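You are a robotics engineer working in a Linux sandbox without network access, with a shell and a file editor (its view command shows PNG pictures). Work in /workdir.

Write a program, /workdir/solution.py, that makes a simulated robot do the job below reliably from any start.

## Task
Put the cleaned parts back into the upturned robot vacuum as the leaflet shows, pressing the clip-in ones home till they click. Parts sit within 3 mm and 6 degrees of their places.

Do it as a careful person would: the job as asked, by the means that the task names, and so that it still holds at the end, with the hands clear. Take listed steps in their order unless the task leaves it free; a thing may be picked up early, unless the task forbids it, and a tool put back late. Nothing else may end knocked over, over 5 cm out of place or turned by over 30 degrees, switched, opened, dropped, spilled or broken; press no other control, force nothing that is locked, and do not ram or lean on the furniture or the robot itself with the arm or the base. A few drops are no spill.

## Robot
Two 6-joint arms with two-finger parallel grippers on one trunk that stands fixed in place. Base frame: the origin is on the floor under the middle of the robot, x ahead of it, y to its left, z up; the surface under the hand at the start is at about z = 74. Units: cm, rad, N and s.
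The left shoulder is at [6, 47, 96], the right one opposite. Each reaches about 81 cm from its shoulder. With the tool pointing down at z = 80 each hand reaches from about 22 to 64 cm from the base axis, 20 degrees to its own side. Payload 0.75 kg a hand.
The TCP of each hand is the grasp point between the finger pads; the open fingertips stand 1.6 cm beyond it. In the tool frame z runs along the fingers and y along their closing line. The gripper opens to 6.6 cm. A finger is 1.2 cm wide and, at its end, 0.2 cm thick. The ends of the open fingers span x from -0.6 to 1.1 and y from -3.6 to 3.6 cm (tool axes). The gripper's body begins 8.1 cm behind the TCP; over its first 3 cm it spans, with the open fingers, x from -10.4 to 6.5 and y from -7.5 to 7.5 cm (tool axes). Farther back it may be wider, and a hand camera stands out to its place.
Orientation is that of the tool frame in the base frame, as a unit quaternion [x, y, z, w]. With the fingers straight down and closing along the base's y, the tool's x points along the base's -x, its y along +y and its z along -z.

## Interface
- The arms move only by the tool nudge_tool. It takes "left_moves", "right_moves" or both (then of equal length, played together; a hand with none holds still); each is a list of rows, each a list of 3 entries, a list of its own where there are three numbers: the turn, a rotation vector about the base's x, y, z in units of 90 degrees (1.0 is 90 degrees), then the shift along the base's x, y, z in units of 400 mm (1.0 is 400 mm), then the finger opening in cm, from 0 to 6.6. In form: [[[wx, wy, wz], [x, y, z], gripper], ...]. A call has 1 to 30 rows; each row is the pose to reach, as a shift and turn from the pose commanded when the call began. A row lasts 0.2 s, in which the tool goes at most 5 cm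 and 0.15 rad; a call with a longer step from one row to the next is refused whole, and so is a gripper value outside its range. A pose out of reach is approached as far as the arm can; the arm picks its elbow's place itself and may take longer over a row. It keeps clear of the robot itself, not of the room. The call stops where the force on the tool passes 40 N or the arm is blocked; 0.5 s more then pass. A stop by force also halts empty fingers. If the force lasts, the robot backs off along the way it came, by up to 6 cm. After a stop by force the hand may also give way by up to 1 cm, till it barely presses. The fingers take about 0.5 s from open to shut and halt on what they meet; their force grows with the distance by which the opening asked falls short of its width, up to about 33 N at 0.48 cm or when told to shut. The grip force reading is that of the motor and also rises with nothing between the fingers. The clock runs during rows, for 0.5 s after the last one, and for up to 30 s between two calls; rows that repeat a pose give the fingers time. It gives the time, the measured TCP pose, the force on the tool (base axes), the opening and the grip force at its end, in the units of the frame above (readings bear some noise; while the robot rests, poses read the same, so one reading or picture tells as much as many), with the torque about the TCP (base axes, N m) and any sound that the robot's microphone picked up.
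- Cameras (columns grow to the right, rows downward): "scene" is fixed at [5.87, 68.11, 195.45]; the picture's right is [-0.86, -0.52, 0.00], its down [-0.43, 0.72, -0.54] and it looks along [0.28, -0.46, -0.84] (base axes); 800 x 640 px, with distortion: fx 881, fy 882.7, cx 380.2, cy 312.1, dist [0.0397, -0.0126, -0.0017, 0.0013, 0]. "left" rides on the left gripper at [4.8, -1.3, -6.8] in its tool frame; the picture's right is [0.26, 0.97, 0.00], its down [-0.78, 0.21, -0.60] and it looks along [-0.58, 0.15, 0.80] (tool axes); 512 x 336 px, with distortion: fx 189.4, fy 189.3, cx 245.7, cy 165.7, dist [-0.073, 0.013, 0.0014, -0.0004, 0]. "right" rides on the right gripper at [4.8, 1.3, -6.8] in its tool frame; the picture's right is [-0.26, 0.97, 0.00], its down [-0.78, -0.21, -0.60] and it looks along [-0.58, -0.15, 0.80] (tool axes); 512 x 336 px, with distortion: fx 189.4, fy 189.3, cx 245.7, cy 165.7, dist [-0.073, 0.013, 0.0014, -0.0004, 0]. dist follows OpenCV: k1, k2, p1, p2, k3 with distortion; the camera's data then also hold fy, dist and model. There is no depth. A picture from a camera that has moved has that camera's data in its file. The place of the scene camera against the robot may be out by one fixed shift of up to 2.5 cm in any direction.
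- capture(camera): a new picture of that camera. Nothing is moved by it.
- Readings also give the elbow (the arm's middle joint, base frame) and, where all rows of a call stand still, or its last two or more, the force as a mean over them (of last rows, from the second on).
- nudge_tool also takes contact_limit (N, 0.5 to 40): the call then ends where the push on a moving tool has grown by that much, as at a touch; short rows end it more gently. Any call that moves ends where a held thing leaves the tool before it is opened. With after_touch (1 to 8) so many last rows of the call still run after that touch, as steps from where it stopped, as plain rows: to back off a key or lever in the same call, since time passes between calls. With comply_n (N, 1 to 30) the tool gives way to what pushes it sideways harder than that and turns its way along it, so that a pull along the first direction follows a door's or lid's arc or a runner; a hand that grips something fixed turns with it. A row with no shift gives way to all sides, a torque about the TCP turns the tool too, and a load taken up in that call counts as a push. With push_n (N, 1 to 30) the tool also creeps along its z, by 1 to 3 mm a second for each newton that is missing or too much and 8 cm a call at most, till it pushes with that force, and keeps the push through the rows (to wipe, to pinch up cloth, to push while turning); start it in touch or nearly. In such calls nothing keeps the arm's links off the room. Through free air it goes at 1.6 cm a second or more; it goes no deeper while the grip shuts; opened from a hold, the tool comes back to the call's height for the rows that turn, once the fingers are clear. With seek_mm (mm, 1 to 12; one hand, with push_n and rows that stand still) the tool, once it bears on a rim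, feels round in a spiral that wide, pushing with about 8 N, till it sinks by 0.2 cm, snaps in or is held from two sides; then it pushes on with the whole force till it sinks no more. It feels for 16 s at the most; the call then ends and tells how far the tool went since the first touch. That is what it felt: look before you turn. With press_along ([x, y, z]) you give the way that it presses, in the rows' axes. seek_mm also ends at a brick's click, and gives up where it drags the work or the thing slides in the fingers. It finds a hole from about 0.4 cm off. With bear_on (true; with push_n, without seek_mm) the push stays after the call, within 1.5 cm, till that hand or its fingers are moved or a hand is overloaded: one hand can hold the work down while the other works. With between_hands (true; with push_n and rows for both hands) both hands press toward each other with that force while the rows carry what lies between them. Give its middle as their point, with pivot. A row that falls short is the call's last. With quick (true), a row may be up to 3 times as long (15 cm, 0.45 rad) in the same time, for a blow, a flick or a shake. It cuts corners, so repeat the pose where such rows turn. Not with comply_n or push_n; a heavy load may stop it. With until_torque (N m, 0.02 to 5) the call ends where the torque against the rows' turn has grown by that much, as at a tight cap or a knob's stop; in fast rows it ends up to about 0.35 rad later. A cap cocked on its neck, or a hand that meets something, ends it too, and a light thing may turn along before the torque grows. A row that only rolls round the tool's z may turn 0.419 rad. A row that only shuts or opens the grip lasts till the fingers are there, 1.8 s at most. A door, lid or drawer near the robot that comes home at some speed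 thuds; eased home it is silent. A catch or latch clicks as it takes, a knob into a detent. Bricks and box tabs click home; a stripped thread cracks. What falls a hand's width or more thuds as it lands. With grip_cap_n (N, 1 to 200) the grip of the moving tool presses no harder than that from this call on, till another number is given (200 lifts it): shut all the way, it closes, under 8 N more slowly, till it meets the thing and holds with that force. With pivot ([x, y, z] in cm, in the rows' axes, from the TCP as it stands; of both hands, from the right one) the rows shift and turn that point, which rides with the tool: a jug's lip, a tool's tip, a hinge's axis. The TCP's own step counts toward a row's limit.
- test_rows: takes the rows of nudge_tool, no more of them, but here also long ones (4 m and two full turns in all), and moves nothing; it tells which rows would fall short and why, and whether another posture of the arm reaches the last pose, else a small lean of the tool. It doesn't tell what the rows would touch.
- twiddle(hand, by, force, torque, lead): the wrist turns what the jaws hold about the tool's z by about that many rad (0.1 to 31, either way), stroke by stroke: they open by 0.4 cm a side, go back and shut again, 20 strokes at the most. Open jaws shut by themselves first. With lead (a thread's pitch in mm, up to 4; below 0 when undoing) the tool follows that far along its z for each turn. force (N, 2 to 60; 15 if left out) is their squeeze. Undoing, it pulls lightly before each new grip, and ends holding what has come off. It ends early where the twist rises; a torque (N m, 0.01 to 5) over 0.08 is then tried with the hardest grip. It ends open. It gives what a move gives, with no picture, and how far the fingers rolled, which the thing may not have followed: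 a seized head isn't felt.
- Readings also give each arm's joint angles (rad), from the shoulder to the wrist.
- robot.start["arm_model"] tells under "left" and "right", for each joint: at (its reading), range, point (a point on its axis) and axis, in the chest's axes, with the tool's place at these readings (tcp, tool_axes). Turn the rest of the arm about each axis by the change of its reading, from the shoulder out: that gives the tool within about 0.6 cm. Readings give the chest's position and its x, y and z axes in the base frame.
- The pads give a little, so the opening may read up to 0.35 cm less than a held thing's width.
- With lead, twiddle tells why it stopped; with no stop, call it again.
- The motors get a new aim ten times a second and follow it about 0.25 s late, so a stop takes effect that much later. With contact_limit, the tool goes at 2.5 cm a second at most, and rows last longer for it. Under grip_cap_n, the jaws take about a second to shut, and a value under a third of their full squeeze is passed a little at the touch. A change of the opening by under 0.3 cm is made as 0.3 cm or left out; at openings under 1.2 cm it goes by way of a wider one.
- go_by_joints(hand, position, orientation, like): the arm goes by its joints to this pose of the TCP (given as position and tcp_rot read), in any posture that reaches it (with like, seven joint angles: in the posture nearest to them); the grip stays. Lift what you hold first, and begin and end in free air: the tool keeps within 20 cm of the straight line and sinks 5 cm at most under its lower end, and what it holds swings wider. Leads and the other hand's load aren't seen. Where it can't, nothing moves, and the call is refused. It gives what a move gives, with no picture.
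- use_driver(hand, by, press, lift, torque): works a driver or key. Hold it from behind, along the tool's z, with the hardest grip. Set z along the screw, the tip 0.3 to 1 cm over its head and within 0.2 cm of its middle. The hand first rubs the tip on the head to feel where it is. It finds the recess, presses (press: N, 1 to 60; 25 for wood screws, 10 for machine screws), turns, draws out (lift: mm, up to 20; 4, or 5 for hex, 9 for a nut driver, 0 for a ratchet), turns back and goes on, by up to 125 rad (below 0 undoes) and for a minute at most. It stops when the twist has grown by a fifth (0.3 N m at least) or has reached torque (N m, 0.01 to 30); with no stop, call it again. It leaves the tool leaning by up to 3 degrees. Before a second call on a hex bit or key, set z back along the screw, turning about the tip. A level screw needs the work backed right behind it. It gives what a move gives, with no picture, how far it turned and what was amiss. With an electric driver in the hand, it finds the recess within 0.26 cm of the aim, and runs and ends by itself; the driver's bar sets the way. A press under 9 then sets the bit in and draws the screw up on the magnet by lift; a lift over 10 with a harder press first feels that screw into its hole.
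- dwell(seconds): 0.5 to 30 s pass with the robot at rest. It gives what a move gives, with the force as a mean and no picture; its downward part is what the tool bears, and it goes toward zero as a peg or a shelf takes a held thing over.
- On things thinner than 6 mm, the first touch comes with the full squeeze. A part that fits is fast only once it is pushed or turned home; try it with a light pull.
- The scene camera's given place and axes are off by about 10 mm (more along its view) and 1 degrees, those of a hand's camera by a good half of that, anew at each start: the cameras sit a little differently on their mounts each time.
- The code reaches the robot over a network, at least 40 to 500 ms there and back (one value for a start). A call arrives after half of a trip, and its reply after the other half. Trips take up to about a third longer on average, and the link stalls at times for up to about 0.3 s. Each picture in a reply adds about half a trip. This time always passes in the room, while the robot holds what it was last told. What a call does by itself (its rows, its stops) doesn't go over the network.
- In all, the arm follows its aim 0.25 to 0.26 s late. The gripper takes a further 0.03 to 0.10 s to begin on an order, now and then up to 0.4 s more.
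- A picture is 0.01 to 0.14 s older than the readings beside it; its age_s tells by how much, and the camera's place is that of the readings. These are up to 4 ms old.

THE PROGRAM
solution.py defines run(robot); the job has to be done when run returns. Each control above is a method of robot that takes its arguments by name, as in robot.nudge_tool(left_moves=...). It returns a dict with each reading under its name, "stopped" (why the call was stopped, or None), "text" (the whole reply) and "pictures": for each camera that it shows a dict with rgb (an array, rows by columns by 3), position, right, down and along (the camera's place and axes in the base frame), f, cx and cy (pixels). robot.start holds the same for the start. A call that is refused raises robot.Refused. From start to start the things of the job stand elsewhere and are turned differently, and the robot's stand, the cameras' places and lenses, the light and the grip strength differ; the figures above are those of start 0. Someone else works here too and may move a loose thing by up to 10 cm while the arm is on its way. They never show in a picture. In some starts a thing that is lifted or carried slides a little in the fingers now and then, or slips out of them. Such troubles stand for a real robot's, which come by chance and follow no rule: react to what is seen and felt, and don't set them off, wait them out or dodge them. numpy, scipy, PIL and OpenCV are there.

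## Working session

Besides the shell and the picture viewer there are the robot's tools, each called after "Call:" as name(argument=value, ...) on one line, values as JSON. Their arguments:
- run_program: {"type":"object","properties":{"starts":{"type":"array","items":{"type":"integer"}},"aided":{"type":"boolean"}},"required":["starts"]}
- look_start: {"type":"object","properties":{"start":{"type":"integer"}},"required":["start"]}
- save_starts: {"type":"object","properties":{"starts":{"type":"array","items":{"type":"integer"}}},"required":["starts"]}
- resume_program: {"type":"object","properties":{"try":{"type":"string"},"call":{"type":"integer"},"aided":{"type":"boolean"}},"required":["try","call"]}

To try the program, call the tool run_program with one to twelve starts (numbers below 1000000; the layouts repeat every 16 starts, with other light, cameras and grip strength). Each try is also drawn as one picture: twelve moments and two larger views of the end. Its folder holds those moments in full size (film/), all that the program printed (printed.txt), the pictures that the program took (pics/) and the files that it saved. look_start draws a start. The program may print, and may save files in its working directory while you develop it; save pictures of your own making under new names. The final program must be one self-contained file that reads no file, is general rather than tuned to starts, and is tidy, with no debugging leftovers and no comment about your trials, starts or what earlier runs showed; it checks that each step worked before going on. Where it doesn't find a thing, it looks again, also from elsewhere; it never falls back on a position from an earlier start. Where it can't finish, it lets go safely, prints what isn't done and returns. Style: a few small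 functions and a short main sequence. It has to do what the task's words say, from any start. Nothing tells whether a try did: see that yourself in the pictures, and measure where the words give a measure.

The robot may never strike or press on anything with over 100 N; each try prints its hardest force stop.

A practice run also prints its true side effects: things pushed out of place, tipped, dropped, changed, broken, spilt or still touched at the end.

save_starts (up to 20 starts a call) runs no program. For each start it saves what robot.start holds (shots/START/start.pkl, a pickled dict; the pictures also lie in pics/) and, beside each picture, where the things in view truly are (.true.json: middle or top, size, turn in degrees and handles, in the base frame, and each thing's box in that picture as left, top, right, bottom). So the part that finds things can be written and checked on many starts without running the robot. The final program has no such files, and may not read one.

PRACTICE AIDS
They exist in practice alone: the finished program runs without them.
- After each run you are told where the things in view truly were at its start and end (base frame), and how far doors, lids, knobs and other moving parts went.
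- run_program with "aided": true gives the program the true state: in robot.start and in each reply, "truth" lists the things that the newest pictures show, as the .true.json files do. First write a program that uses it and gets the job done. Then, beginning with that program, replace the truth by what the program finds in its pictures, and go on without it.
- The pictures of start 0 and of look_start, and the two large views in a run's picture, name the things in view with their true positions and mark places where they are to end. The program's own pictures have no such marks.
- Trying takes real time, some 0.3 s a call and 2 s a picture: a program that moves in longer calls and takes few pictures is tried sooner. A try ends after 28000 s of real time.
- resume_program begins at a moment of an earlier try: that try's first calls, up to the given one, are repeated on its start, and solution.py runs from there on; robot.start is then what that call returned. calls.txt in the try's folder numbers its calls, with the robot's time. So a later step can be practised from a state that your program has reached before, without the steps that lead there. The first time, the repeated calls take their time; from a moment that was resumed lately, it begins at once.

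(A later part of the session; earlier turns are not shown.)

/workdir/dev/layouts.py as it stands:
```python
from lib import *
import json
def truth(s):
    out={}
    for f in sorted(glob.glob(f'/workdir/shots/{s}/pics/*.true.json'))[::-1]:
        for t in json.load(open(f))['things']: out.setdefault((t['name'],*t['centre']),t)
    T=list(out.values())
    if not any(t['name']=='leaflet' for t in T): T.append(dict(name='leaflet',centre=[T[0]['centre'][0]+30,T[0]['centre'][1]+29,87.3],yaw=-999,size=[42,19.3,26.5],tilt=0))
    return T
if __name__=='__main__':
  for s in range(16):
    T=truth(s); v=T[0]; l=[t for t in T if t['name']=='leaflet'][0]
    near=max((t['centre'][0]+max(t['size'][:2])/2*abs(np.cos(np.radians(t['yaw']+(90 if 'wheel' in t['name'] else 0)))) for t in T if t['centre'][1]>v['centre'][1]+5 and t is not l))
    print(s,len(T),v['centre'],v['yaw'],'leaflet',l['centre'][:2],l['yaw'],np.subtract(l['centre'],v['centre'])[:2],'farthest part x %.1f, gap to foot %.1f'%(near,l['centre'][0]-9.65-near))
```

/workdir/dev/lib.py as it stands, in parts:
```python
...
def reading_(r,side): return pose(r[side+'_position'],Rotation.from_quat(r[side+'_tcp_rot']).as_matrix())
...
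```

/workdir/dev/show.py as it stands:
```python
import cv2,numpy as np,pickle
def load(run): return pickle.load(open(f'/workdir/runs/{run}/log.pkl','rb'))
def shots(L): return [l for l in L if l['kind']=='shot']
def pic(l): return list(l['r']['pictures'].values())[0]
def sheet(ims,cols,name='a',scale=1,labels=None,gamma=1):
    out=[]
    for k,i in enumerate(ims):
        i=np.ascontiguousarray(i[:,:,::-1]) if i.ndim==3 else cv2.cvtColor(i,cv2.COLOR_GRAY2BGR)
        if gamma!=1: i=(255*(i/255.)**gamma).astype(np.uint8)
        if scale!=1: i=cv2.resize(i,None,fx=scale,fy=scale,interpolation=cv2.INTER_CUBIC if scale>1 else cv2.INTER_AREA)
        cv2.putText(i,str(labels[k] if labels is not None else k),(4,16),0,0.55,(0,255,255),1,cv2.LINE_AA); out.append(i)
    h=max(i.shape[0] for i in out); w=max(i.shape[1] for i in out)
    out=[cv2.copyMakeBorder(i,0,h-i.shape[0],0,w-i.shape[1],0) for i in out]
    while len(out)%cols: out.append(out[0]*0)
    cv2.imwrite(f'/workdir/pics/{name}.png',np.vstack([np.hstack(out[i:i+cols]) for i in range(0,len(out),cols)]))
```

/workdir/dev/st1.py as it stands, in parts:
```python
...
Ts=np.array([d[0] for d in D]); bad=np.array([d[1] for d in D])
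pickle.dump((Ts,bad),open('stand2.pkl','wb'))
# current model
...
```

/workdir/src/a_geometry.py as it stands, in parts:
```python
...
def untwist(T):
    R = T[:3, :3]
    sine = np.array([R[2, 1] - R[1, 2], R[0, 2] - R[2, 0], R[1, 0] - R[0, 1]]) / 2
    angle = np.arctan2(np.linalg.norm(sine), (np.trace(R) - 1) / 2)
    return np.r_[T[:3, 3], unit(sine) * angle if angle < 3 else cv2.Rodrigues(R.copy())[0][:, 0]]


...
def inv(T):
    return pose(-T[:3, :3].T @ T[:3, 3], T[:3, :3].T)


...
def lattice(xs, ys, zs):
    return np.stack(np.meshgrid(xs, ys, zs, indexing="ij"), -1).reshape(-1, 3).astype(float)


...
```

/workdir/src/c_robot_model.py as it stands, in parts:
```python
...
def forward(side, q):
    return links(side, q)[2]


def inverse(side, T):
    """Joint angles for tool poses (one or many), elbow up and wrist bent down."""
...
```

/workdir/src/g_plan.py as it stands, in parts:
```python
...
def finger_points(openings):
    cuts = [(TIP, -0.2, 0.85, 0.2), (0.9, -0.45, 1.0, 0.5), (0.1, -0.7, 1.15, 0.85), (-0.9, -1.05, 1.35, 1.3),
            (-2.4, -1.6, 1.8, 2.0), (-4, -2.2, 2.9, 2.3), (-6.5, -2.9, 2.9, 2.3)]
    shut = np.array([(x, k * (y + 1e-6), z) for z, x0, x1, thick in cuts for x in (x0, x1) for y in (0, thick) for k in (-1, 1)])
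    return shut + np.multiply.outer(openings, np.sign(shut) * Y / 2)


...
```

View /workdir/pics/a.png

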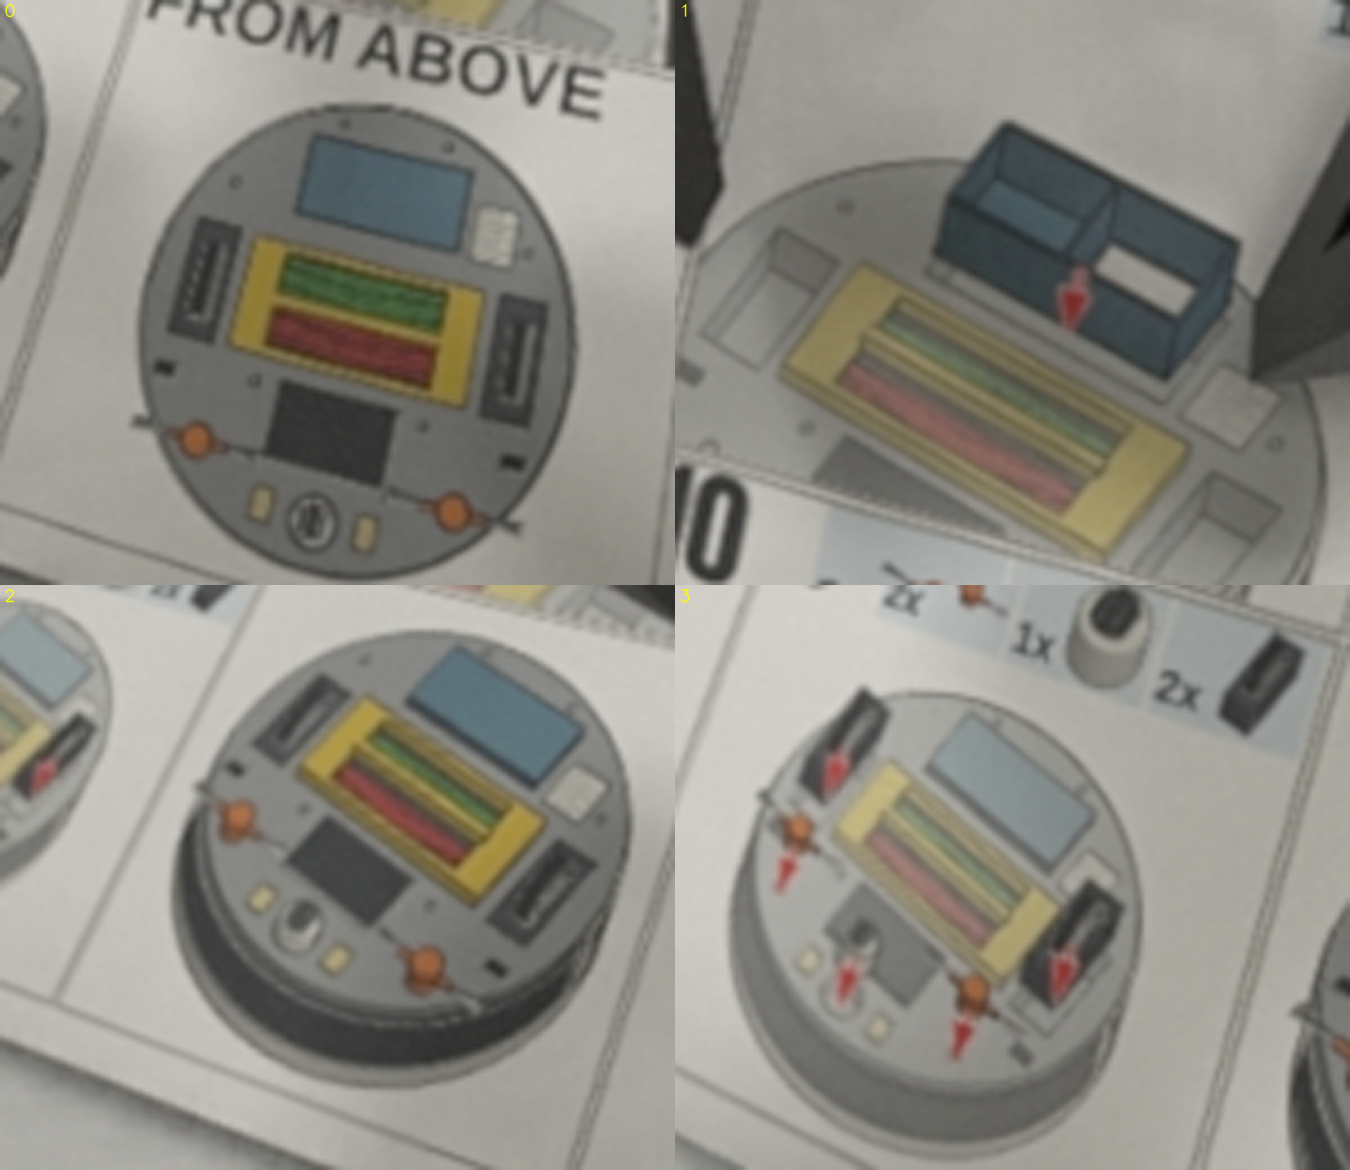

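View /workdir/start0/pics/000_scene.png

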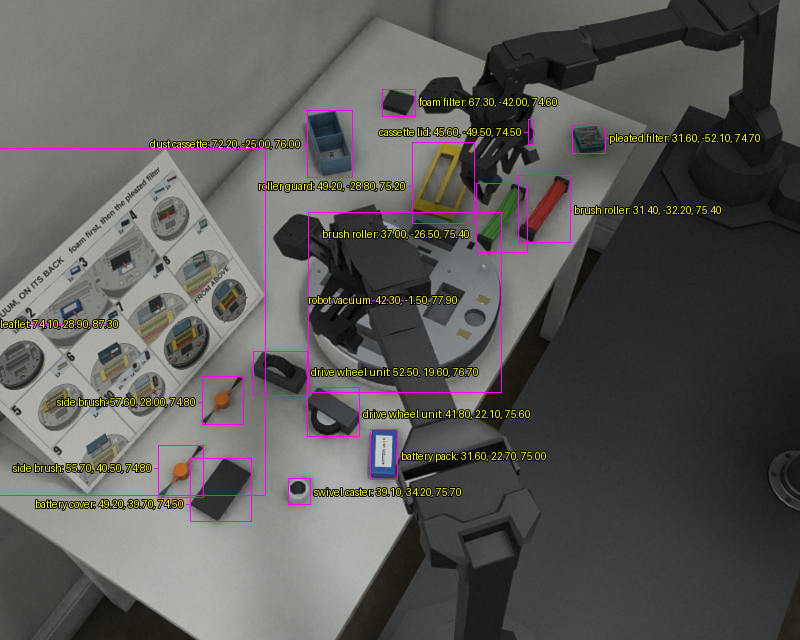

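```bash
cd /workdir/dev; cat > st2.py <<'E'
from lib import *
from scipy.optimize import minimize
Ts,bad=pickle.load(open('stand2.pkl','rb'))
def room(x,K):
    c=x[2:].reshape(K,4); C=np.r_[c,c*[1,-1,1,1]]
    w=C[:,:3]@np.swapaxes(Ts[:,:3,:3],1,2)+Ts[:,None,:3,3]
    dx,dz=w[...,0]-x[0],w[...,2]-x[1]
    d=np.hypot(dx.clip(0),dz.clip(0))+np.minimum(np.maximum(dx,dz),0)
    return (d-C[:,3]).min(1)
def loss(x,K):
    r=room(x,K); return (np.logaddexp(0,r[bad]/0.1).sum()*3+np.logaddexp(0,-r[~bad]/0.1).sum())+0.02*((x[5::4]-1.5)**2).sum()
best=[]
rng=np.random.default_rng(0)
for k in range(6):
    c=np.array([[-8,0,-11,2],[5,1,-8,2],[0,6,-10,2],[0,3,-4,2],[0,3,0,1],[0,0,-18,4]],float)+rng.normal(0,1,(6,4))*[1,1,1,.3]
    x=np.r_[18,82,c.ravel()]
    o=minimize(loss,x,args=(6,),method='L-BFGS-B',options=dict(maxiter=80)); best.append((o.fun,o.x)); print(round(o.fun),o.x[:2],flush=True)
f,x=min(best,key=lambda b:b[0]); print(x[2:].reshape(-1,4)); r=room(x,6)
print('bad',np.sort(r[bad])[-25:].round(1)); print('good',np.sort(r[~bad])[:25].round(1))
i=np.flatnonzero(bad)[np.argsort(r[bad])[-4:]]
for j in i: print(Ts[j][:3,3],Ts[j][:3,2],Ts[j][:3,0],inverse('right',Ts[j]))
E
python3 st2.py; python3 - <<'E'
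import sys; sys.path.insert(0,'/workdir/dev')
from layouts import *
for s in range(16):
    print(s,[(t['name'][:9],t['centre'][:2],t['yaw']) for t in truth(s) if t['centre'][0]<27])
E
```

```text
249 [14.033 80.795]
249 [14.948 81.233]
253 [14.816 81.114]
252 [14.986 81.253]
251 [14.936 81.223]
251 [14.983 81.246]
[[-10.076   2.083 -11.945   3.632]
 [  7.277   1.539  -9.796   2.964]
 [ -0.326   4.119  -8.448   6.763]
 [  0.078   4.04   -4.606   5.572]
 [  0.182   2.898   0.524   4.193]
 [  0.264  -0.314 -16.542   4.391]]
bad [-0.3 -0.3 -0.3 -0.2 -0.2 -0.2 -0.2 -0.2 -0.2 -0.2 -0.1 -0.1 -0.1 -0.1 -0.  -0.   0.   0.   0.1  0.1  0.2  0.3  0.8  1.1  1.6]
good [-1.3 -1.2 -0.6 -0.6 -0.6 -0.4 -0.4 -0.3 -0.3 -0.3 -0.3 -0.3 -0.2 -0.2 -0.2 -0.2 -0.2 -0.2 -0.2 -0.1 -0.1 -0.1 -0.1 -0.1 -0.1]
[ 25.692 -38.296  78.3  ] [ 0.112  0.508 -0.854] [0.184 0.834 0.52 ] [-0.082  0.166  2.751  1.338  0.558  0.43 ]
[ 19.182 -39.092  86.3  ] [-0.16   0.17  -0.972] [ 0.668 -0.707 -0.233] [ 0.269 -0.358  2.68   0.256  0.948 -2.222]
[ 20.343 -42.814  86.3  ] [-0.043 -0.535 -0.844] [-0.068 -0.841  0.536] [ 0.774 -0.117  2.579 -0.395  1.157 -0.468]
[ 19.255 -41.893  87.3  ] [-0.11  -0.201 -0.973] [-0.466 -0.855  0.229] [ 0.534 -0.357  2.633 -0.134  1.069 -0.462]
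0 []
1 []
2 [('brush rol', [26.7, -4.6], -90.0)]
3 [('brush rol', [23.2, -37.3], 95.0), ('foam filt', [23.6, -49.1], 78.0), ('pleated f', [26.7, -60.6], -123.0), ('drive whe', [26.3, 22.4], -131.0), ('swivel ca', [22.0, 7.4], -42.0)]
4 []
5 []
6 [('battery p', [23.6, 41.4], 85.0), ('brush rol', [23.8, -23.5], -99.0), ('pleated f', [24.0, -37.6], -5.0), ('drive whe', [26.1, 29.1], -159.0)]
7 []
8 [('drive whe', [26.4, 39.6], -101.0)]
9 []
10 [('battery p', [26.7, 11.1], -82.0), ('brush rol', [24.2, -50.6], 70.0), ('foam filt', [25.7, -65.9], 160.0), ('side brus', [21.6, 11.7], -90.0)]
11 [('brush rol', [23.7, -33.6], 93.0), ('pleated f', [24.1, -56.7], 124.0), ('battery c', [26.5, 31.2], 67.0)]
12 []
13 [('swivel ca', [24.6, -0.9], 122.0)]
14 []
15 []
```

```bash
cd /workdir/dev; cat > st3.py <<'E'
from lib import *
from scipy.optimize import differential_evolution
Ts,bad=pickle.load(open('stand2.pkl','rb'))
q=inverse('right',Ts); k=q[:,2]<2.7; print('q3',np.sort(q[bad,2])[-8:],np.sort(q[~bad,2])[-8:]); Ts,bad=Ts[k],bad[k]
def body(x):
    return np.r_[lattice(np.linspace(x[4],x[5],3), np.linspace(-x[6],x[6],5), (x[7], -11)),
             lattice((x[8],), (-x[9], 0, x[9]), (x[10], -11, -14)), lattice((x[11],), (-3, 0, 3), (-7.5, -9)), lattice((4.8,), (-3, 0, 3), (-6.2,)),
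             lattice((-4, 4), (-4, 4), (-15, -20)),finger_points(6.6)[::1]]
def room(x):
    w=body(x)@np.swapaxes(Ts[:,:3,:3],1,2)+Ts[:,None,:3,3]
    dx,dz=w[...,0]-x[0],w[...,2]-x[1]
    d=np.hypot(dx.clip(0),dz.clip(0))+np.minimum(np.maximum(dx,dz),0)
    d2=np.hypot(w[...,0]-6,w[...,1]+47)-x[3]
    return np.minimum(d,d2).min(1)-x[2]
def loss(x):
    r=room(x); return (np.logaddexp(0,r[bad]/0.1).sum()*3+np.logaddexp(0,-r[~bad]/0.1).sum())
from scipy.optimize import minimize
for s in range(4):
    x=np.array([16.9,81.8,1.2,7,-3,3,7,-8.1,-10.4,3,-8.1,6.5])+np.random.default_rng(s).normal(0,.7,12)
    o=minimize(loss,x,method='Powell',options=dict(maxiter=5)); print(round(o.fun),o.x.round(1),flush=True); r=room(o.x)
    print('  bad',np.sort(r[bad])[-8:].round(1),'good',np.sort(r[~bad])[:8].round(1))
E
python3 st3.py
```

```text
q3 [2.675 2.676 2.68  2.708 2.711 2.748 2.751 2.768] [2.74  2.74  2.741 2.746 2.749 2.751 2.751 2.761]
84 [16.4 81.2  1.8  8.   1.7  1.7  7.3 -7.8 -9.4  2.5 -9.5  6.2]
  bad [-0.  -0.   0.   0.   0.1  0.1  0.1  0.1] good [-0.5 -0.5 -0.3 -0.3 -0.2 -0.2 -0.2 -0.1]
82 [16.5 81.3  1.6  8.2  2.4  2.4  7.1 -7.8 -8.8  2.9 -9.1  6.4]
  bad [-0.   0.   0.   0.   0.1  0.1  0.1  0.1] good [-0.5 -0.4 -0.2 -0.2 -0.2 -0.2 -0.2 -0.1]
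77 [17.2 81.8  0.9  9.   2.3  2.3  7.2 -7.7 -7.7  3.7 -8.2  6.1]
  bad [-0.1 -0.1 -0.  -0.   0.   0.   0.1  0.2] good [-0.5 -0.2 -0.2 -0.2 -0.2 -0.1 -0.1 -0.1]
81 [16.9 81.6  1.2  8.2 -0.1  3.9  7.4 -8.8 -7.9  3.5 -8.4  6.2]
  bad [-0.  -0.   0.   0.   0.   0.1  0.1  0.1] good [-0.5 -0.3 -0.3 -0.1 -0.1 -0.1 -0.1 -0.1]
```

```bash
cd /workdir/dev; cat > sv1.py <<'E'
from lib import *
L=pickle.load(open('../runs/007_start1/log.pkl','rb'))
np.set_printoptions(precision=2,suppress=True,linewidth=220,formatter={'float':lambda x:'%6.2f'%x})
prev=None
for l in L:
    if l['call']=='nudge_tool' and 'aim' in l:
        if prev is not None and int(sys.argv[1])<=l['n']<=int(sys.argv[2]) and prev['side']==l['side']:
            print(l['n'],len(l['args'][l['side']+'_moves']),'dcmd',np.degrees(l['aim']-prev['aim']),'dq',np.degrees(l['q']-prev['q']),'lag',np.degrees(l['aim']-l['q']))
        prev=l
E
python3 sv1.py 214 262
```

```text
214 8 dcmd [-29.57  -8.08 -13.71   0.99  19.30 -29.24] dq [-29.33  -6.41 -13.17   1.24  18.80 -29.10] lag [  0.53   0.12  -0.39  -1.07  -0.53   1.12]
217 3 dcmd [  0.00  -2.99   0.00  -1.19  -0.47   0.00] dq [ -0.05  -0.70  -0.18  -0.54   0.21  -0.42] lag [  0.57  -3.01   1.95  -1.28  -2.96   0.16]
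218 2 dcmd [  0.00  -0.87   0.00   0.00  -0.52   0.32] dq [  0.04  -0.86   0.11  -0.64  -0.52   0.42] lag [  0.53  -3.02   1.84  -0.64  -2.96   0.06]
219 2 dcmd [  0.00   0.00   0.00   1.12  -0.20  -0.63] dq [  0.01  -0.15  -0.17   1.05  -0.35  -0.18] lag [  0.52  -2.88   2.00  -0.57  -2.81  -0.38]
220 2 dcmd [  0.00   0.15   0.00  -1.14   0.67   0.74] dq [ -0.02  -0.14   0.13  -0.86   0.71   0.17] lag [  0.54  -2.58   1.87  -0.85  -2.85   0.19]
221 2 dcmd [  0.00   0.24   0.00   0.91  -0.80   0.00] dq [ -0.02   0.02  -0.04   0.97  -0.70   0.01] lag [  0.56  -2.36   1.92  -0.92  -2.95   0.18]
222 2 dcmd [  0.00   0.25   0.00  -1.07   0.60  -0.61] dq [  0.01  -0.02  -0.02  -0.56   0.10  -0.57] lag [  0.55  -2.09   1.93  -1.43  -2.44   0.14]
223 2 dcmd [  0.00   0.28   0.00   0.00   0.19   1.02] dq [  0.02   0.00   0.07  -0.34   0.38   0.48] lag [  0.53  -1.81   1.86  -1.09  -2.63   0.67]
224 5 dcmd [ -0.74   1.71   2.42   2.59  -4.14  -3.11] dq [ -0.23   0.78   2.08   1.99  -4.18  -2.18] lag [  0.02  -0.89   2.19  -0.49  -2.59  -0.26]
225 2 dcmd [  0.00   1.07  -0.00   0.35   1.06  -0.54] dq [ -0.05   0.95   0.48   0.43   0.72  -0.63] lag [  0.07  -0.76   1.72  -0.57  -2.25  -0.17]
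226 2 dcmd [  0.00   0.00   0.00   0.32  -0.83  -0.36] dq [ -0.04   0.35  -0.17   0.30   0.01  -0.13] lag [  0.11  -1.11   1.89  -0.55  -3.10  -0.39]
227 2 dcmd [  0.00  -1.63   0.00   0.00  -0.27  -0.16] dq [  0.00  -0.17   0.20   0.19  -1.02  -0.45] lag [  0.11  -2.57   1.69  -0.74  -2.34  -0.10]
228 2 dcmd [  0.00  -0.21  -0.00   0.00   0.84   0.63] dq [ -0.04   0.02  -0.30  -0.03   1.55   0.12] lag [  0.14  -2.80   1.99  -0.71  -3.05   0.41]
229 2 dcmd [  0.00   0.00   0.00   0.00  -1.06   0.00] dq [ -0.02  -0.23   0.38   0.06  -1.66  -0.02] lag [  0.17  -2.57   1.61  -0.77  -2.46   0.43]
230 2 dcmd [  0.00   0.00  -0.00   0.26   0.90  -0.71] dq [ -0.02  -0.10  -0.04   0.26   1.37  -0.25] lag [  0.18  -2.47   1.65  -0.77  -2.92  -0.03]
231 2 dcmd [  0.00   0.00  -0.00   0.00  -0.98   0.00] dq [ -0.04   0.03  -0.07   0.09  -1.15  -0.21] lag [  0.22  -2.50   1.72  -0.85  -2.75   0.17]
232 2 dcmd [  0.77   0.49   0.06  -1.46  -0.02   0.76] dq [  0.20  -0.08   0.25  -1.53  -0.11   0.69] lag [  0.79  -1.93   1.53  -0.78  -2.66   0.25]
233 2 dcmd [  0.00   0.48  -0.00   1.52  -0.00  -0.82] dq [  0.04   0.01  -0.01   1.12   0.00  -0.33] lag [  0.75  -1.46   1.54  -0.39  -2.67  -0.24]
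234 2 dcmd [  0.00   0.45  -0.00  -0.83  -0.00   0.66] dq [ -0.01  -0.01   0.25   0.11  -0.58  -0.19] lag [  0.76  -1.00   1.29  -1.33  -2.09   0.60]
235 2 dcmd [  0.00   0.39   0.00  -0.24   0.59   0.12] dq [  0.07   0.50  -0.28  -0.79   1.42   0.44] lag [  0.69  -1.11   1.57  -0.79  -2.91   0.28]
236 2 dcmd [  0.00   0.00   0.00   0.69  -1.24   0.00] dq [ -0.03  -0.04   0.00   0.39  -1.17   0.16] lag [  0.72  -1.07   1.57  -0.49  -2.98   0.13]
237 2 dcmd [  0.00   0.00   0.00  -0.67   0.63  -0.69] dq [  0.06  -0.04   0.18  -0.33   0.18  -0.69] lag [  0.66  -1.03   1.39  -0.83  -2.54   0.12]
238 14 dcmd [  8.64   6.73 -16.49   0.63   0.57  11.50] dq [  8.83   7.09 -17.68   0.37   1.16  11.80] lag [  0.47  -1.39   2.59  -0.58  -3.13  -0.17]
239 2 dcmd [  0.00   0.00   0.00  -2.58   0.93   1.70] dq [ -0.01  -0.01   0.32  -2.11   0.05   0.85] lag [  0.48  -1.38   2.27  -1.05  -2.26   0.68]
240 2 dcmd [ -0.95   0.00   0.00   1.96   0.42  -1.16] dq [ -0.59  -0.07   0.18   1.35   0.83  -0.05] lag [  0.11  -1.30   2.08  -0.43  -2.67  -0.43]
241 2 dcmd [  0.99   0.00   0.00   0.00  -0.91  -0.59] dq [  0.34   0.11  -0.16   0.34  -0.79  -0.85] lag [  0.76  -1.41   2.24  -0.77  -2.79  -0.17]
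242 2 dcmd [  0.00   0.00   0.00  -0.95   0.62   0.86] dq [  0.06   0.06  -0.09  -0.85   0.09   0.25] lag [  0.70  -1.47   2.33  -0.87  -2.27   0.44]
243 2 dcmd [  0.00   0.00   0.00   0.73   0.22   0.26] dq [ -0.02  -0.04   0.18   0.77   0.11  -0.07] lag [  0.73  -1.43   2.15  -0.92  -2.15   0.77]
244 2 dcmd [  0.00   0.00   0.00  -0.97   0.00   0.18] dq [  0.01  -0.00  -0.02  -0.69   0.12   0.15] lag [  0.71  -1.43   2.17  -1.19  -2.28   0.80]
245 2 dcmd [  0.00   0.00   0.00   0.76  -0.48   0.00] dq [ -0.01   0.08  -0.10   0.28  -0.11   0.46] lag [  0.72  -1.51   2.27  -0.71  -2.65   0.34]
246 5 dcmd [ -0.73   1.22   2.79   1.92  -3.52  -3.71] dq [ -0.12   1.06   3.19   2.12  -3.35  -3.37] lag [  0.11  -1.35   1.86  -0.91  -2.82  -0.00]
247 2 dcmd [  0.00  -1.52   0.00   0.00  -0.51  -0.00] dq [ -0.04  -0.05   0.04   0.04  -0.66  -0.16] lag [  0.15  -2.82   1.82  -0.95  -2.67   0.16]
248 2 dcmd [  0.00   0.00   0.00   0.31  -0.00  -0.19] dq [  0.02  -0.02  -0.03  -0.13  -0.13   0.13] lag [  0.14  -2.80   1.85  -0.51  -2.54  -0.17]
249 2 dcmd [  0.00   0.00   0.00   0.30   0.49  -0.24] dq [  0.01  -0.03   0.06   0.45   0.08  -0.36] lag [  0.13  -2.77   1.79  -0.67  -2.13  -0.05]
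250 2 dcmd [  0.00   0.00   0.00  -0.69   0.00  -0.00] dq [ -0.04  -0.10   0.17  -0.68   0.49  -0.20] lag [  0.17  -2.67   1.62  -0.67  -2.62   0.15]
251 2 dcmd [  0.00   0.00   0.00   1.29  -0.86   0.64] dq [ -0.01  -0.00  -0.07   1.30  -1.01   0.32] lag [  0.18  -2.66   1.69  -0.68  -2.47   0.48]
252 2 dcmd [  0.00   0.00   0.00  -1.12   0.88  -0.66] dq [ -0.03  -0.03  -0.00  -0.61   1.03  -0.46] lag [  0.21  -2.63   1.70  -1.19  -2.62   0.28]
253 2 dcmd [  0.00   0.00   0.00   0.67  -0.74   0.78] dq [ -0.01  -0.05   0.01   0.50  -0.93   0.36] lag [  0.21  -2.58   1.69  -1.02  -2.43   0.70]
254 3 dcmd [  0.67   1.66  -1.52  -1.34   0.73   0.13] dq [  0.01   0.06  -0.57  -1.00   0.58   0.25] lag [  0.87  -0.99   0.74  -1.36  -2.27   0.58]
255 2 dcmd [  0.00   0.69   0.00   1.03   0.16  -0.77] dq [  0.08   0.45  -0.00   0.82  -0.10  -0.52] lag [  0.79  -0.75   0.74  -1.15  -2.00   0.34]
256 2 dcmd [  0.00   0.20   0.00  -1.21   0.21   1.03] dq [  0.01   0.67  -0.87  -1.51   0.85   0.99] lag [  0.79  -1.22   1.62  -0.86  -2.65   0.38]
257 2 dcmd [  0.00   0.00   0.00   1.05   0.00   0.00] dq [  0.03  -0.09   0.13   1.13  -0.31  -0.07] lag [  0.76  -1.13   1.48  -0.94  -2.34   0.45]
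258 2 dcmd [  0.00   0.00   0.00  -1.24   0.55   0.00] dq [ -0.01  -0.05   0.18  -0.79   0.15  -0.06] lag [  0.76  -1.08   1.30  -1.39  -1.93   0.51]
259 2 dcmd [  0.00   0.00   0.00   0.74  -0.40   0.00] dq [  0.05   0.21  -0.29   0.03   0.27   0.14] lag [  0.71  -1.29   1.60  -0.68  -2.61   0.37]
260 2 dcmd [  0.00  -1.54   0.00  -0.80  -0.00   0.27] dq [ -0.02   0.08  -0.35  -0.34   0.29   0.02] lag [  0.73  -2.91   1.95  -1.15  -2.90   0.62]
261 2 dcmd [  0.00  -0.15   0.00   0.00  -0.00   0.38] dq [  0.00  -0.00  -0.11  -0.11   0.20   0.22] lag [  0.73  -3.05   2.06  -1.03  -3.10   0.78]
```

```bash
cd /workdir/dev; cat > sv2.py <<'E'
from lib import *
L=pickle.load(open('../runs/007_start1/log.pkl','rb'))
np.set_printoptions(precision=2,suppress=True,linewidth=220,formatter={'float':lambda x:'%6.2f'%x})
prev=None
J=lambda l:np.array(l['r'][l['side']+'_joint angles'])[[0,1,3,4,5,6]]
for l in L:
    if l['call']=='nudge_tool' and 'aim' in l:
        if prev is not None and int(sys.argv[1])<=l['n']<=int(sys.argv[2]) and prev['side']==l['side']:
            print(l['n'],len(l['args'][l['side']+'_moves']),'dcmd',np.degrees(l['aim']-prev['aim']),'dJ',np.degrees(J(l)-J(prev)),'q-J',np.degrees(l['q']-J(l)),'dp',(l['tool']-prev['tool'])[:3,3])
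        prev=l
print({k:v for k,v in prev['r'].items() if k!='text'})
E
python3 sv2.py 217 237;  python3 sv2.py 290 312
```

```text
217 3 dcmd [  0.00  -2.99   0.00  -1.19  -0.47   0.00] dJ [  0.00  -0.80   0.00  -0.63  -0.11  -0.40] q-J [ -0.07   0.09  -0.17   0.03   0.14   0.05] dp [  0.20   0.06   0.78]
218 2 dcmd [  0.00  -0.87   0.00   0.00  -0.52   0.32] dJ [  0.00  -0.74  -0.11  -0.57  -0.29   0.40] q-J [ -0.02  -0.03   0.06  -0.04  -0.09   0.07] dp [  0.28  -0.02   0.82]
219 2 dcmd [  0.00   0.00   0.00   1.12  -0.20  -0.63] dJ [  0.00  -0.23   0.00   1.09  -0.40  -0.23] q-J [ -0.01   0.06  -0.11  -0.08  -0.04   0.11] dp [  0.01  -0.35   0.44]
220 2 dcmd [  0.00   0.15   0.00  -1.14   0.67   0.74] dJ [  0.00   0.00   0.00  -0.92   0.69   0.23] q-J [ -0.03  -0.09   0.02  -0.02  -0.02   0.05] dp [ -0.10   0.33  -0.11]
221 2 dcmd [  0.00   0.24   0.00   0.91  -0.80   0.00] dJ [  0.00  -0.11   0.00   0.80  -0.69   0.11] q-J [ -0.05   0.05  -0.02   0.15  -0.03  -0.05] dp [  0.10  -0.31   0.20]
222 2 dcmd [  0.00   0.25   0.00  -1.07   0.60  -0.61] dJ [  0.00   0.00   0.00  -0.52   0.11  -0.74] q-J [ -0.04   0.03  -0.04   0.11  -0.05   0.12] dp [  0.05   0.12  -0.05]
223 2 dcmd [  0.00   0.28   0.00   0.00   0.19   1.02] dJ [  0.00   0.00   0.00  -0.29   0.46   0.52] q-J [ -0.03   0.03   0.03   0.05  -0.13   0.09] dp [ -0.10   0.14  -0.13]
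224 5 dcmd [ -0.74   1.71   2.42   2.59  -4.14  -3.11] dJ [ -0.34   0.80   2.12   2.01  -4.30  -2.12] q-J [  0.09   0.01  -0.00   0.04  -0.02   0.02] dp [  0.43  -0.20  -1.51]
225 2 dcmd [  0.00   1.07  -0.00   0.35   1.06  -0.54] dJ [  0.00   1.03   0.40   0.40   0.74  -0.57] q-J [  0.04  -0.07   0.07   0.07  -0.04  -0.03] dp [ -0.53   0.28  -1.34]
226 2 dcmd [  0.00   0.00   0.00   0.32  -0.83  -0.36] dJ [  0.00   0.17   0.00   0.40  -0.11  -0.23] q-J [  0.00   0.10  -0.10  -0.03   0.09   0.06] dp [  0.00  -0.04  -0.23]
227 2 dcmd [  0.00  -1.63   0.00   0.00  -0.27  -0.16] dJ [  0.00   0.00   0.00   0.11  -0.80  -0.34] q-J [  0.00  -0.07   0.10   0.04  -0.13  -0.04] dp [  0.25  -0.14   0.17]
228 2 dcmd [  0.00  -0.21  -0.00   0.00   0.84   0.63] dJ [ -0.06  -0.11   0.00   0.11   1.32   0.00] q-J [  0.03   0.07  -0.20  -0.10   0.10   0.08] dp [ -0.35   0.15   0.04]
229 2 dcmd [  0.00   0.00   0.00   0.00  -1.06   0.00] dJ [  0.00  -0.06   0.00  -0.11  -1.43   0.06] q-J [  0.00  -0.11   0.18   0.07  -0.13  -0.00] dp [  0.43  -0.13   0.15]
230 2 dcmd [  0.00   0.00  -0.00   0.26   0.90  -0.71] dJ [  0.00  -0.11   0.06   0.17   1.43  -0.17] q-J [ -0.01  -0.09   0.08   0.16  -0.19  -0.08] dp [ -0.42   0.11   0.06]
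231 2 dcmd [  0.00   0.00  -0.00   0.00  -0.98   0.00] dJ [  0.00  -0.11   0.00   0.11  -1.32  -0.23] q-J [ -0.05   0.05   0.01   0.13  -0.02  -0.06] dp [  0.40  -0.16   0.12]
232 2 dcmd [  0.77   0.49   0.06  -1.46  -0.02   0.76] dJ [  0.17   0.00   0.23  -1.49  -0.11   0.69] q-J [ -0.02  -0.03   0.03   0.10  -0.02  -0.05] dp [ -0.01   0.23  -0.27]
233 2 dcmd [  0.00   0.48  -0.00   1.52  -0.00  -0.82] dJ [  0.00   0.00   0.00   1.20   0.00  -0.34] q-J [  0.01  -0.02   0.02   0.02  -0.01  -0.04] dp [ -0.17  -0.27   0.15]
234 2 dcmd [  0.00   0.45  -0.00  -0.83  -0.00   0.66] dJ [  0.00   0.00   0.17   0.00  -0.57  -0.11] q-J [  0.01  -0.03   0.10   0.13  -0.02  -0.11] dp [  0.09  -0.02  -0.08]
235 2 dcmd [  0.00   0.39   0.00  -0.24   0.59   0.12] dJ [  0.11   0.40  -0.06  -0.69   1.38   0.29] q-J [ -0.03   0.07  -0.13   0.03   0.02   0.04] dp [ -0.38   0.28  -0.59]
236 2 dcmd [  0.00   0.00   0.00   0.69  -1.24   0.00] dJ [  0.00   0.00   0.00   0.40  -1.32   0.11] q-J [ -0.07   0.03  -0.13   0.02   0.17   0.08] dp [  0.35  -0.22   0.19]
237 2 dcmd [  0.00   0.00   0.00  -0.67   0.63  -0.69] dJ [  0.00   0.00   0.00  -0.34   0.52  -0.69] q-J [ -0.01  -0.01   0.05   0.03  -0.17   0.08] dp [ -0.12   0.10  -0.13]
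{'stopped': None, 't': 469.7, 'left_position': [33.13, 48.07, 100.2], 'left_tcp_rot': [0.007, 1.0, 0.0, 0.001], 'left_ft_force': [4.4, -1.3, 1.6], 'left_torque': [0.04, -0.08, 0.07], 'left_gripper_width': 6.59, 'left_gripper_force': 0.1, 'left_joint angles': [-0.038, -0.269, 0.0, 2.053, 0.0, 1.356, -0.054], 'left_elbow': [3.8, 46.92, 126.52], 'right_position': [32.32, -48.16, 98.92], 'right_tcp_rot': [-0.022, 0.999, -0.024, 0.006], 'right_ft_force': [0.7, -0.8, -0.3], 'right_torque': [0.02, -0.03, 0.03], 'right_gripper_width': 6.59, 'right_gripper_force': 0.0, 'right_joint angles': [-0.009, -0.293, 0.0, 2.119, -0.049, 1.304, -0.04], 'right_elbow': [3.1, -47.02, 126.41], "left joints allow a turn about the tool's z of": [2.967, -2.967], 'chest position': [-0.0, -0.0, 95.98], 'chest axes': [[1.0, 0.0, 0.0], [0.0, 1.0, 0.0], [0.0, 0.0, 1.0]], 'stops so far': '1, the hardest at 40 N', 'truth': [{'name': 'robot vacuum', 'centre': [44.7, -8.9, 77.9], 'size': [31.0, 31.0, 7.9], 'yaw': -82.0, 'tilt': 0, 'foot_top_z': [74.0, 81.9]}, {'name': 'battery pack', 'centre': [41.3, 14.5, 75.0], 'size': [7.2, 3.8, 2.0], 'yaw': -124.0, 'tilt': 0, 'foot_top_z': [74.0, 76.0]}, {'name': 'brush roller', 'centre': [28.1, -36.5, 75.4], 'size': [14.0, 2.8, 2.8], 'yaw': 105.0, 'tilt': 0, 'foot_top_z': [74.0, 76.8]}, {'name': 'brush roller', 'centre': [34.8, -33.7, 75.4], 'size': [14.0, 2.8, 2.8], 'yaw': -86.0, 'tilt': 0, 'foot_top_z': [74.0, 76.8]}, {'name': 'foam filter', 'centre': [35.3, -52.6, 74.6], 'size': [5.2, 4.6, 1.3], 'yaw': 18.0, 'tilt': 0, 'foot_top_z': [74.0, 75.3]}, {'name': 'pleated filter', 'centre': [47.0, -52.6, 74.7], 'size': [5.2, 4.6, 1.4], 'yaw': -41.0, 'tilt': 0, 'foot_top_z': [74.0, 75.4]}, {'name': 'battery cover', 'centre': [32.7, 38.8, 74.5], 'size': [8.4, 5.0, 1.0], 'yaw':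 10.0, 'tilt': 0, 'foot_top_z': [74.0, 75.0]}, {'name': 'drive wheel unit', 'centre': [42.0, 25.1, 75.6], 'size': [3.2, 7.8, 5.4], 'yaw': -141.0, 'tilt': 90, 'foot_top_z': [74.0, 77.2]}, {'name': 'drive wheel unit', 'centre': [47.6, 38.8, 75.6], 'size': [3.2, 7.8, 5.4], 'yaw': -31.0, 'tilt': 90, 'foot_top_z': [74.0, 77.2]}, {'name': 'swivel caster', 'centre': [32.8, 27.9, 75.7], 'size': [3.1, 3.1, 3.4], 'yaw': -37.0, 'tilt': 0, 'foot_top_z': [74.0, 77.3]}, {'name': 'side brush', 'centre': [56.2, 17.3, 74.8], 'size': [9.2, 2.2, 1.7], 'yaw': 81.0, 'tilt': 0, 'foot_top_z': [74.0, 75.7]}, {'name': 'side brush', 'centre': [56.1, 36.4, 74.8], 'size': [9.2, 2.2, 1.7], 'yaw': 50.0, 'tilt': 0, 'foot_top_z': [74.0, 75.7]}, {'name': 'roller guard', 'centre': [43.9, -35.9, 75.2], 'size': [17.0, 7.6, 2.4], 'yaw': -101.0, 'tilt': 0, 'foot_top_z': [74.0, 76.4]}, {'name': 'dust cassette', 'centre': [62.6, -32.1, 76.0], 'size': [12.0, 5.6, 4.0], 'yaw': -157.0, 'tilt': 0, 'foot_top_z': [74.0, 78.0]}, {'name': 'cassette lid', 'centre': [57.5, -51.2, 74.5], 'size': [12.0, 5.6, 1.0], 'yaw': 109.0, 'tilt': 0, 'foot_top_z': [74.0, 75.0]}]}
292 2 dcmd [ -1.66  -2.68   0.00   1.36  -0.71  -1.68] dJ [ -1.20  -1.15   0.23   1.32  -0.92  -1.72] q-J [  0.03   0.16  -0.14  -0.09   0.17   0.03] dp [  0.69  -0.10   0.75]
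293 2 dcmd [  0.00  -0.45   0.00   0.57   0.00  -0.22] dJ [  0.00  -0.46   0.00   0.69   0.00  -0.40] q-J [  0.04  -0.01   0.02  -0.01  -0.04   0.12] dp [ -0.11   0.25   0.46]
294 2 dcmd [  0.00   0.00   0.00  -0.75  -0.00   0.00] dJ [  0.00   0.00   0.00  -0.40   0.11   0.00] q-J [ -0.01   0.01  -0.03  -0.05   0.10   0.10] dp [  0.07  -0.18   0.00]
295 2 dcmd [  0.77   0.00   0.00   0.00  -0.19   0.78] dJ [  0.00   0.00   0.00  -0.11   0.11   0.23] q-J [ -0.05  -0.05   0.03   0.16  -0.09  -0.09] dp [  0.01   0.00   0.02]
296 2 dcmd [  0.16   0.00   0.00   0.00  -0.16   0.18] dJ [  0.29  -0.11   0.00   0.00  -0.63   0.11] q-J [  0.06   0.04   0.04   0.06   0.05  -0.03] dp [ -0.09   0.32  -0.01]
297 2 dcmd [  0.00   0.00   0.00  -0.52   0.61   0.38] dJ [  0.11   0.00   0.06  -0.80   0.63   0.46] q-J [  0.04   0.02  -0.05   0.03   0.05  -0.02] dp [ -0.02  -0.29   0.03]
298 2 dcmd [  0.00   1.35   0.00   0.73  -0.70   0.00] dJ [  0.00   0.00   0.00   0.63  -0.40   0.11] q-J [  0.04   0.07  -0.13   0.02   0.10   0.03] dp [ -0.02   0.26  -0.00]
299 5 dcmd [ -0.82   1.33   3.02   0.28  -5.00  -1.63] dJ [ -0.11   1.32   2.75   0.17  -4.93  -0.97] q-J [  0.00   0.04  -0.02   0.09   0.11  -0.04] dp [  0.05  -0.09  -2.55]
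300 2 dcmd [  0.00   0.00   0.00  -0.73   0.47   0.65] dJ [ -0.06   0.00   0.40  -0.52   0.00   0.06] q-J [ -0.03   0.04  -0.03   0.08   0.02   0.09] dp [  0.03  -0.31  -0.19]
301 2 dcmd [  0.00   0.00   0.00   1.10  -0.65  -0.80] dJ [  0.00   0.06   0.00   0.92  -0.52  -0.40] q-J [  0.02  -0.04   0.01  -0.04  -0.00   0.13] dp [ -0.08   0.34   0.00]
302 2 dcmd [  0.00   0.00   0.00  -0.89   0.46   0.69] dJ [  0.00   0.00   0.00  -0.57   0.40   0.23] q-J [  0.02  -0.00  -0.04  -0.09  -0.01   0.02] dp [  0.05  -0.23  -0.01]
303 2 dcmd [  0.00   0.00   0.00   0.81  -0.50   0.00] dJ [  0.00   0.00   0.00   0.69  -0.29   0.11] q-J [  0.00  -0.00   0.06  -0.06   0.03   0.08] dp [ -0.12   0.18  -0.03]
304 2 dcmd [  0.00  -1.44   0.00  -0.94  -0.00  -0.68] dJ [  0.00  -0.17   0.00  -0.92   0.00  -0.23] q-J [ -0.03   0.04   0.02   0.07  -0.07   0.10] dp [  0.24  -0.16   0.09]
305 2 dcmd [  0.00   0.00   0.00   0.98   0.36   0.00] dJ [  0.00   0.00   0.06   1.03   0.40  -0.11] q-J [ -0.06   0.00  -0.02   0.05  -0.05   0.08] dp [ -0.30   0.14   0.09]
306 2 dcmd [  0.00   0.00   0.00  -1.03  -0.59   0.00] dJ [ -0.11  -0.11   0.00  -1.15  -0.69  -0.29] q-J [  0.03   0.08  -0.12   0.08   0.14   0.03] dp [  0.42  -0.14   0.00]
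307 3 dcmd [  0.56   1.87   0.10   1.13  -0.14   0.91] dJ [  0.00   0.29   0.23   1.15  -0.40   0.63] q-J [  0.02   0.01  -0.03   0.03   0.04  -0.00] dp [ -0.26   0.24  -0.30]
308 2 dcmd [  0.00   0.30   0.00  -0.92   0.43  -0.84] dJ [  0.00   0.40   0.00  -0.63   0.40  -0.11] q-J [  0.06   0.07  -0.09  -0.00   0.10   0.04] dp [ -0.04  -0.29  -0.36]
309 2 dcmd [  0.00   0.00   0.00   0.75  -0.68  -0.19] dJ [  0.11   0.00   0.00   0.11  -0.23   0.00] q-J [ -0.04   0.07   0.03  -0.01  -0.02  -0.00] dp [  0.01   0.07  -0.06]
310 2 dcmd [  0.00  -1.50   0.00   0.00  -0.08  -0.10] dJ [  0.00  -0.06   0.11   0.29  -0.40  -0.29] q-J [ -0.02   0.02  -0.10   0.06   0.05  -0.06] dp [  0.02   0.20   0.09]
311 2 dcmd [  0.00   0.00   0.00  -0.88   0.54   0.77] dJ [  0.00  -0.11   0.00  -0.80   0.74   0.40] q-J [ -0.02   0.04  -0.08   0.05   0.05  -0.13] dp [ -0.01  -0.37   0.07]
312 2 dcmd [  0.00   0.00   0.00   1.01  -0.83   0.00] dJ [  0.00   0.00   0.00   0.92  -1.03   0.00] q-J [  0.03   0.06  -0.16  -0.01   0.13  -0.09] dp [  0.06   0.49   0.01]
{'stopped': None, 't': 469.7, 'left_position': [33.13, 48.07, 100.2], 'left_tcp_rot': [0.007, 1.0, 0.0, 0.001], 'left_ft_force': [4.4, -1.3, 1.6], 'left_torque': [0.04, -0.08, 0.07], 'left_gripper_width': 6.59, 'left_gripper_force': 0.1, 'left_joint angles': [-0.038, -0.269, 0.0, 2.053, 0.0, 1.356, -0.054], 'left_elbow': [3.8, 46.92, 126.52], 'right_position': [32.32, -48.16, 98.92], 'right_tcp_rot': [-0.022, 0.999, -0.024, 0.006], 'right_ft_force': [0.7, -0.8, -0.3], 'right_torque': [0.02, -0.03, 0.03], 'right_gripper_width': 6.59, 'right_gripper_force': 0.0, 'right_joint angles': [-0.009, -0.293, 0.0, 2.119, -0.049, 1.304, -0.04], 'right_elbow': [3.1, -47.02, 126.41], "left joints allow a turn about the tool's z of": [2.967, -2.967],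 'chest position': [-0.0, -0.0, 95.98], 'chest axes': [[1.0, 0.0, 0.0], [0.0, 1.0, 0.0], [0.0, 0.0, 1.0]], 'stops so far': '1, the hardest at 40 N', 'truth': [{'name': 'robot vacuum', 'centre': [44.7, -8.9, 77.9], 'size': [31.0, 31.0, 7.9], 'yaw': -82.0, 'tilt': 0, 'foot_top_z': [74.0, 81.9]}, {'name': 'battery pack', 'centre': [41.3, 14.5, 75.0], 'size': [7.2, 3.8, 2.0], 'yaw': -124.0, 'tilt': 0, 'foot_top_z': [74.0, 76.0]}, {'name': 'brush roller', 'centre': [28.1, -36.5, 75.4], 'size': [14.0, 2.8, 2.8], 'yaw': 105.0, 'tilt': 0, 'foot_top_z': [74.0, 76.8]}, {'name': 'brush roller', 'centre': [34.8, -33.7, 75.4], 'size': [14.0, 2.8, 2.8], 'yaw': -86.0, 'tilt': 0, 'foot_top_z': [74.0, 76.8]}, {'name': 'foam filter', 'centre': [35.3, -52.6, 74.6], 'size': [5.2, 4.6, 1.3], 'yaw': 18.0, 'tilt': 0, 'foot_top_z': [74.0, 75.3]}, {'name': 'pleated filter', 'centre': [47.0, -52.6, 74.7], 'size': [5.2, 4.6, 1.4], 'yaw': -41.0, 'tilt': 0, 'foot_top_z': [74.0, 75.4]}, {'name': 'battery cover', 'centre': [32.7, 38.8, 74.5], 'size': [8.4, 5.0, 1.0], 'yaw': 10.0, 'tilt': 0, 'foot_top_z': [74.0, 75.0]}, {'name': 'drive wheel unit', 'centre': [42.0, 25.1, 75.6], 'size': [3.2, 7.8, 5.4], 'yaw': -141.0, 'tilt': 90, 'foot_top_z': [74.0, 77.2]}, {'name': 'drive wheel unit', 'centre': [47.6, 38.8, 75.6], 'size': [3.2, 7.8, 5.4], 'yaw': -31.0, 'tilt': 90, 'foot_top_z': [74.0, 77.2]}, {'name': 'swivel caster', 'centre': [32.8, 27.9, 75.7], 'size': [3.1, 3.1, 3.4], 'yaw': -37.0, 'tilt': 0, 'foot_top_z': [74.0, 77.3]}, {'name': 'side brush', 'centre': [56.2, 17.3, 74.8], 'size': [9.2, 2.2, 1.7], 'yaw': 81.0, 'tilt': 0, 'foot_top_z': [74.0, 75.7]}, {'name': 'side brush', 'centre': [56.1, 36.4, 74.8], 'size': [9.2, 2.2, 1.7], 'yaw': 50.0, 'tilt': 0, 'foot_top_z': [74.0, 75.7]}, {'name': 'roller guard',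 'centre': [43.9, -35.9, 75.2], 'size': [17.0, 7.6, 2.4], 'yaw': -101.0, 'tilt': 0, 'foot_top_z': [74.0, 76.4]}, {'name': 'dust cassette', 'centre': [62.6, -32.1, 76.0], 'size': [12.0, 5.6, 4.0], 'yaw': -157.0, 'tilt': 0, 'foot_top_z': [74.0, 78.0]}, {'name': 'cassette lid', 'centre': [57.5, -51.2, 74.5], 'size': [12.0, 5.6, 1.0], 'yaw': 109.0, 'tilt': 0, 'foot_top_z': [74.0, 75.0]}]}
```

```bash
cd /workdir/dev; cat > sv3.py <<'E'
from lib import *
L=pickle.load(open('../runs/007_start1/log.pkl','rb'))
np.set_printoptions(precision=2,suppress=True,linewidth=220,formatter={'float':lambda x:'%6.2f'%x})
side=sys.argv[1]; last=0
for l in L:
    if l['call']=='nudge_tool' and side+'_moves' in l['args']:
        m=l['args'][side+'_moves']
        if 'aim' in l and (len(m)>6 or l['r']['stopped']):
            A=forward(side,l['aim']); M=reading_(l['r'],side)
            print(l['n'],len(m),'dp',(A-M)[:3,3],'rot(tool)',np.degrees(untwist(inv(M)@A)[3:]),'q',l['q'],'turn %.0f'%(90*np.linalg.norm(m[-1][0])),[k[:30] for k in l['r'] if 'reach' in k])
E
python3 sv3.py left | head -32
```

```text
7 17 dp [ -0.10   0.27  -0.54] rot(tool) [ -0.95  -0.42   0.11] q [ -0.04  -0.27   2.08   0.01   1.34  -0.05] turn 1 []
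16 8 dp [  0.11  -0.19   0.24] rot(tool) [ -1.16  -0.80  -0.09] q [  0.98   0.89   0.28   0.00   1.90   0.03] turn 14 []
20 15 dp [ -0.22  -0.13   1.25] rot(tool) [  0.96  -0.42  -1.12] q [  1.17   0.59   1.24  -0.52   0.97   1.40] turn 56 []
22 16 dp [  0.28  -0.12   0.32] rot(tool) [  0.10   2.24  -0.10] q [  0.75   0.72   0.94   0.39   1.22   1.98] turn 89 []
27 19 dp [  0.24   0.14   1.20] rot(tool) [ -3.30  -0.48   0.81] q [  0.73   0.61   1.22   0.49   1.03  -1.38] turn 84 []
29 16 dp [ -0.02  -0.25   0.32] rot(tool) [ -2.50   1.96  -0.08] q [  1.15   0.71   0.97  -0.42   1.20  -1.97] turn 89 []
216 9 dp [ -0.13  -0.16  -0.20] rot(tool) [ -1.32   0.05   0.63] q [  0.71   0.86   0.97   0.50   1.03  -1.07] turn 15 []
238 14 dp [  0.05  -0.19   0.20] rot(tool) [ -1.87  -0.61   0.38] q [  0.86   0.99   0.71   0.53   0.97  -0.93] turn 7 []
272 7 dp [ -0.28  -0.31   0.02] rot(tool) [ -0.36   1.77   0.82] q [  0.90   0.95   0.75   0.13   1.31   2.43] turn 4 []
289 10 dp [ -0.12   0.36  -0.47] rot(tool) [ -1.24  -0.27   0.05] q [ -0.06  -0.27   2.08   0.05   1.32  -0.09] turn 34 []
410 11 dp [  0.55   0.08   1.05] rot(tool) [ -0.17  -1.23  -0.13] q [  0.51   1.02   0.67  -0.35   0.95   0.64] turn 10 []
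412 9 dp [  0.41   0.07   0.51] rot(tool) [ -0.70  -1.13   0.10] q [  0.32   0.99   0.63  -0.14   1.11   0.35] turn 10 []
414 11 dp [ -0.09   0.24   1.99] rot(tool) [ -0.23  -1.83  -0.56] q [  0.56   0.79   0.80  -0.49   0.92   0.71] turn 21 []
416 10 dp [  0.13   0.16   0.42] rot(tool) [ -0.88  -0.65   0.06] q [  0.33   0.82   0.86  -0.35   0.74   0.49] turn 1 []
420 20 dp [ -0.13   0.25  -0.49] rot(tool) [ -1.00  -0.22   0.14] q [ -0.04  -0.27   2.05   0.00   1.36  -0.05] turn 34 []
```

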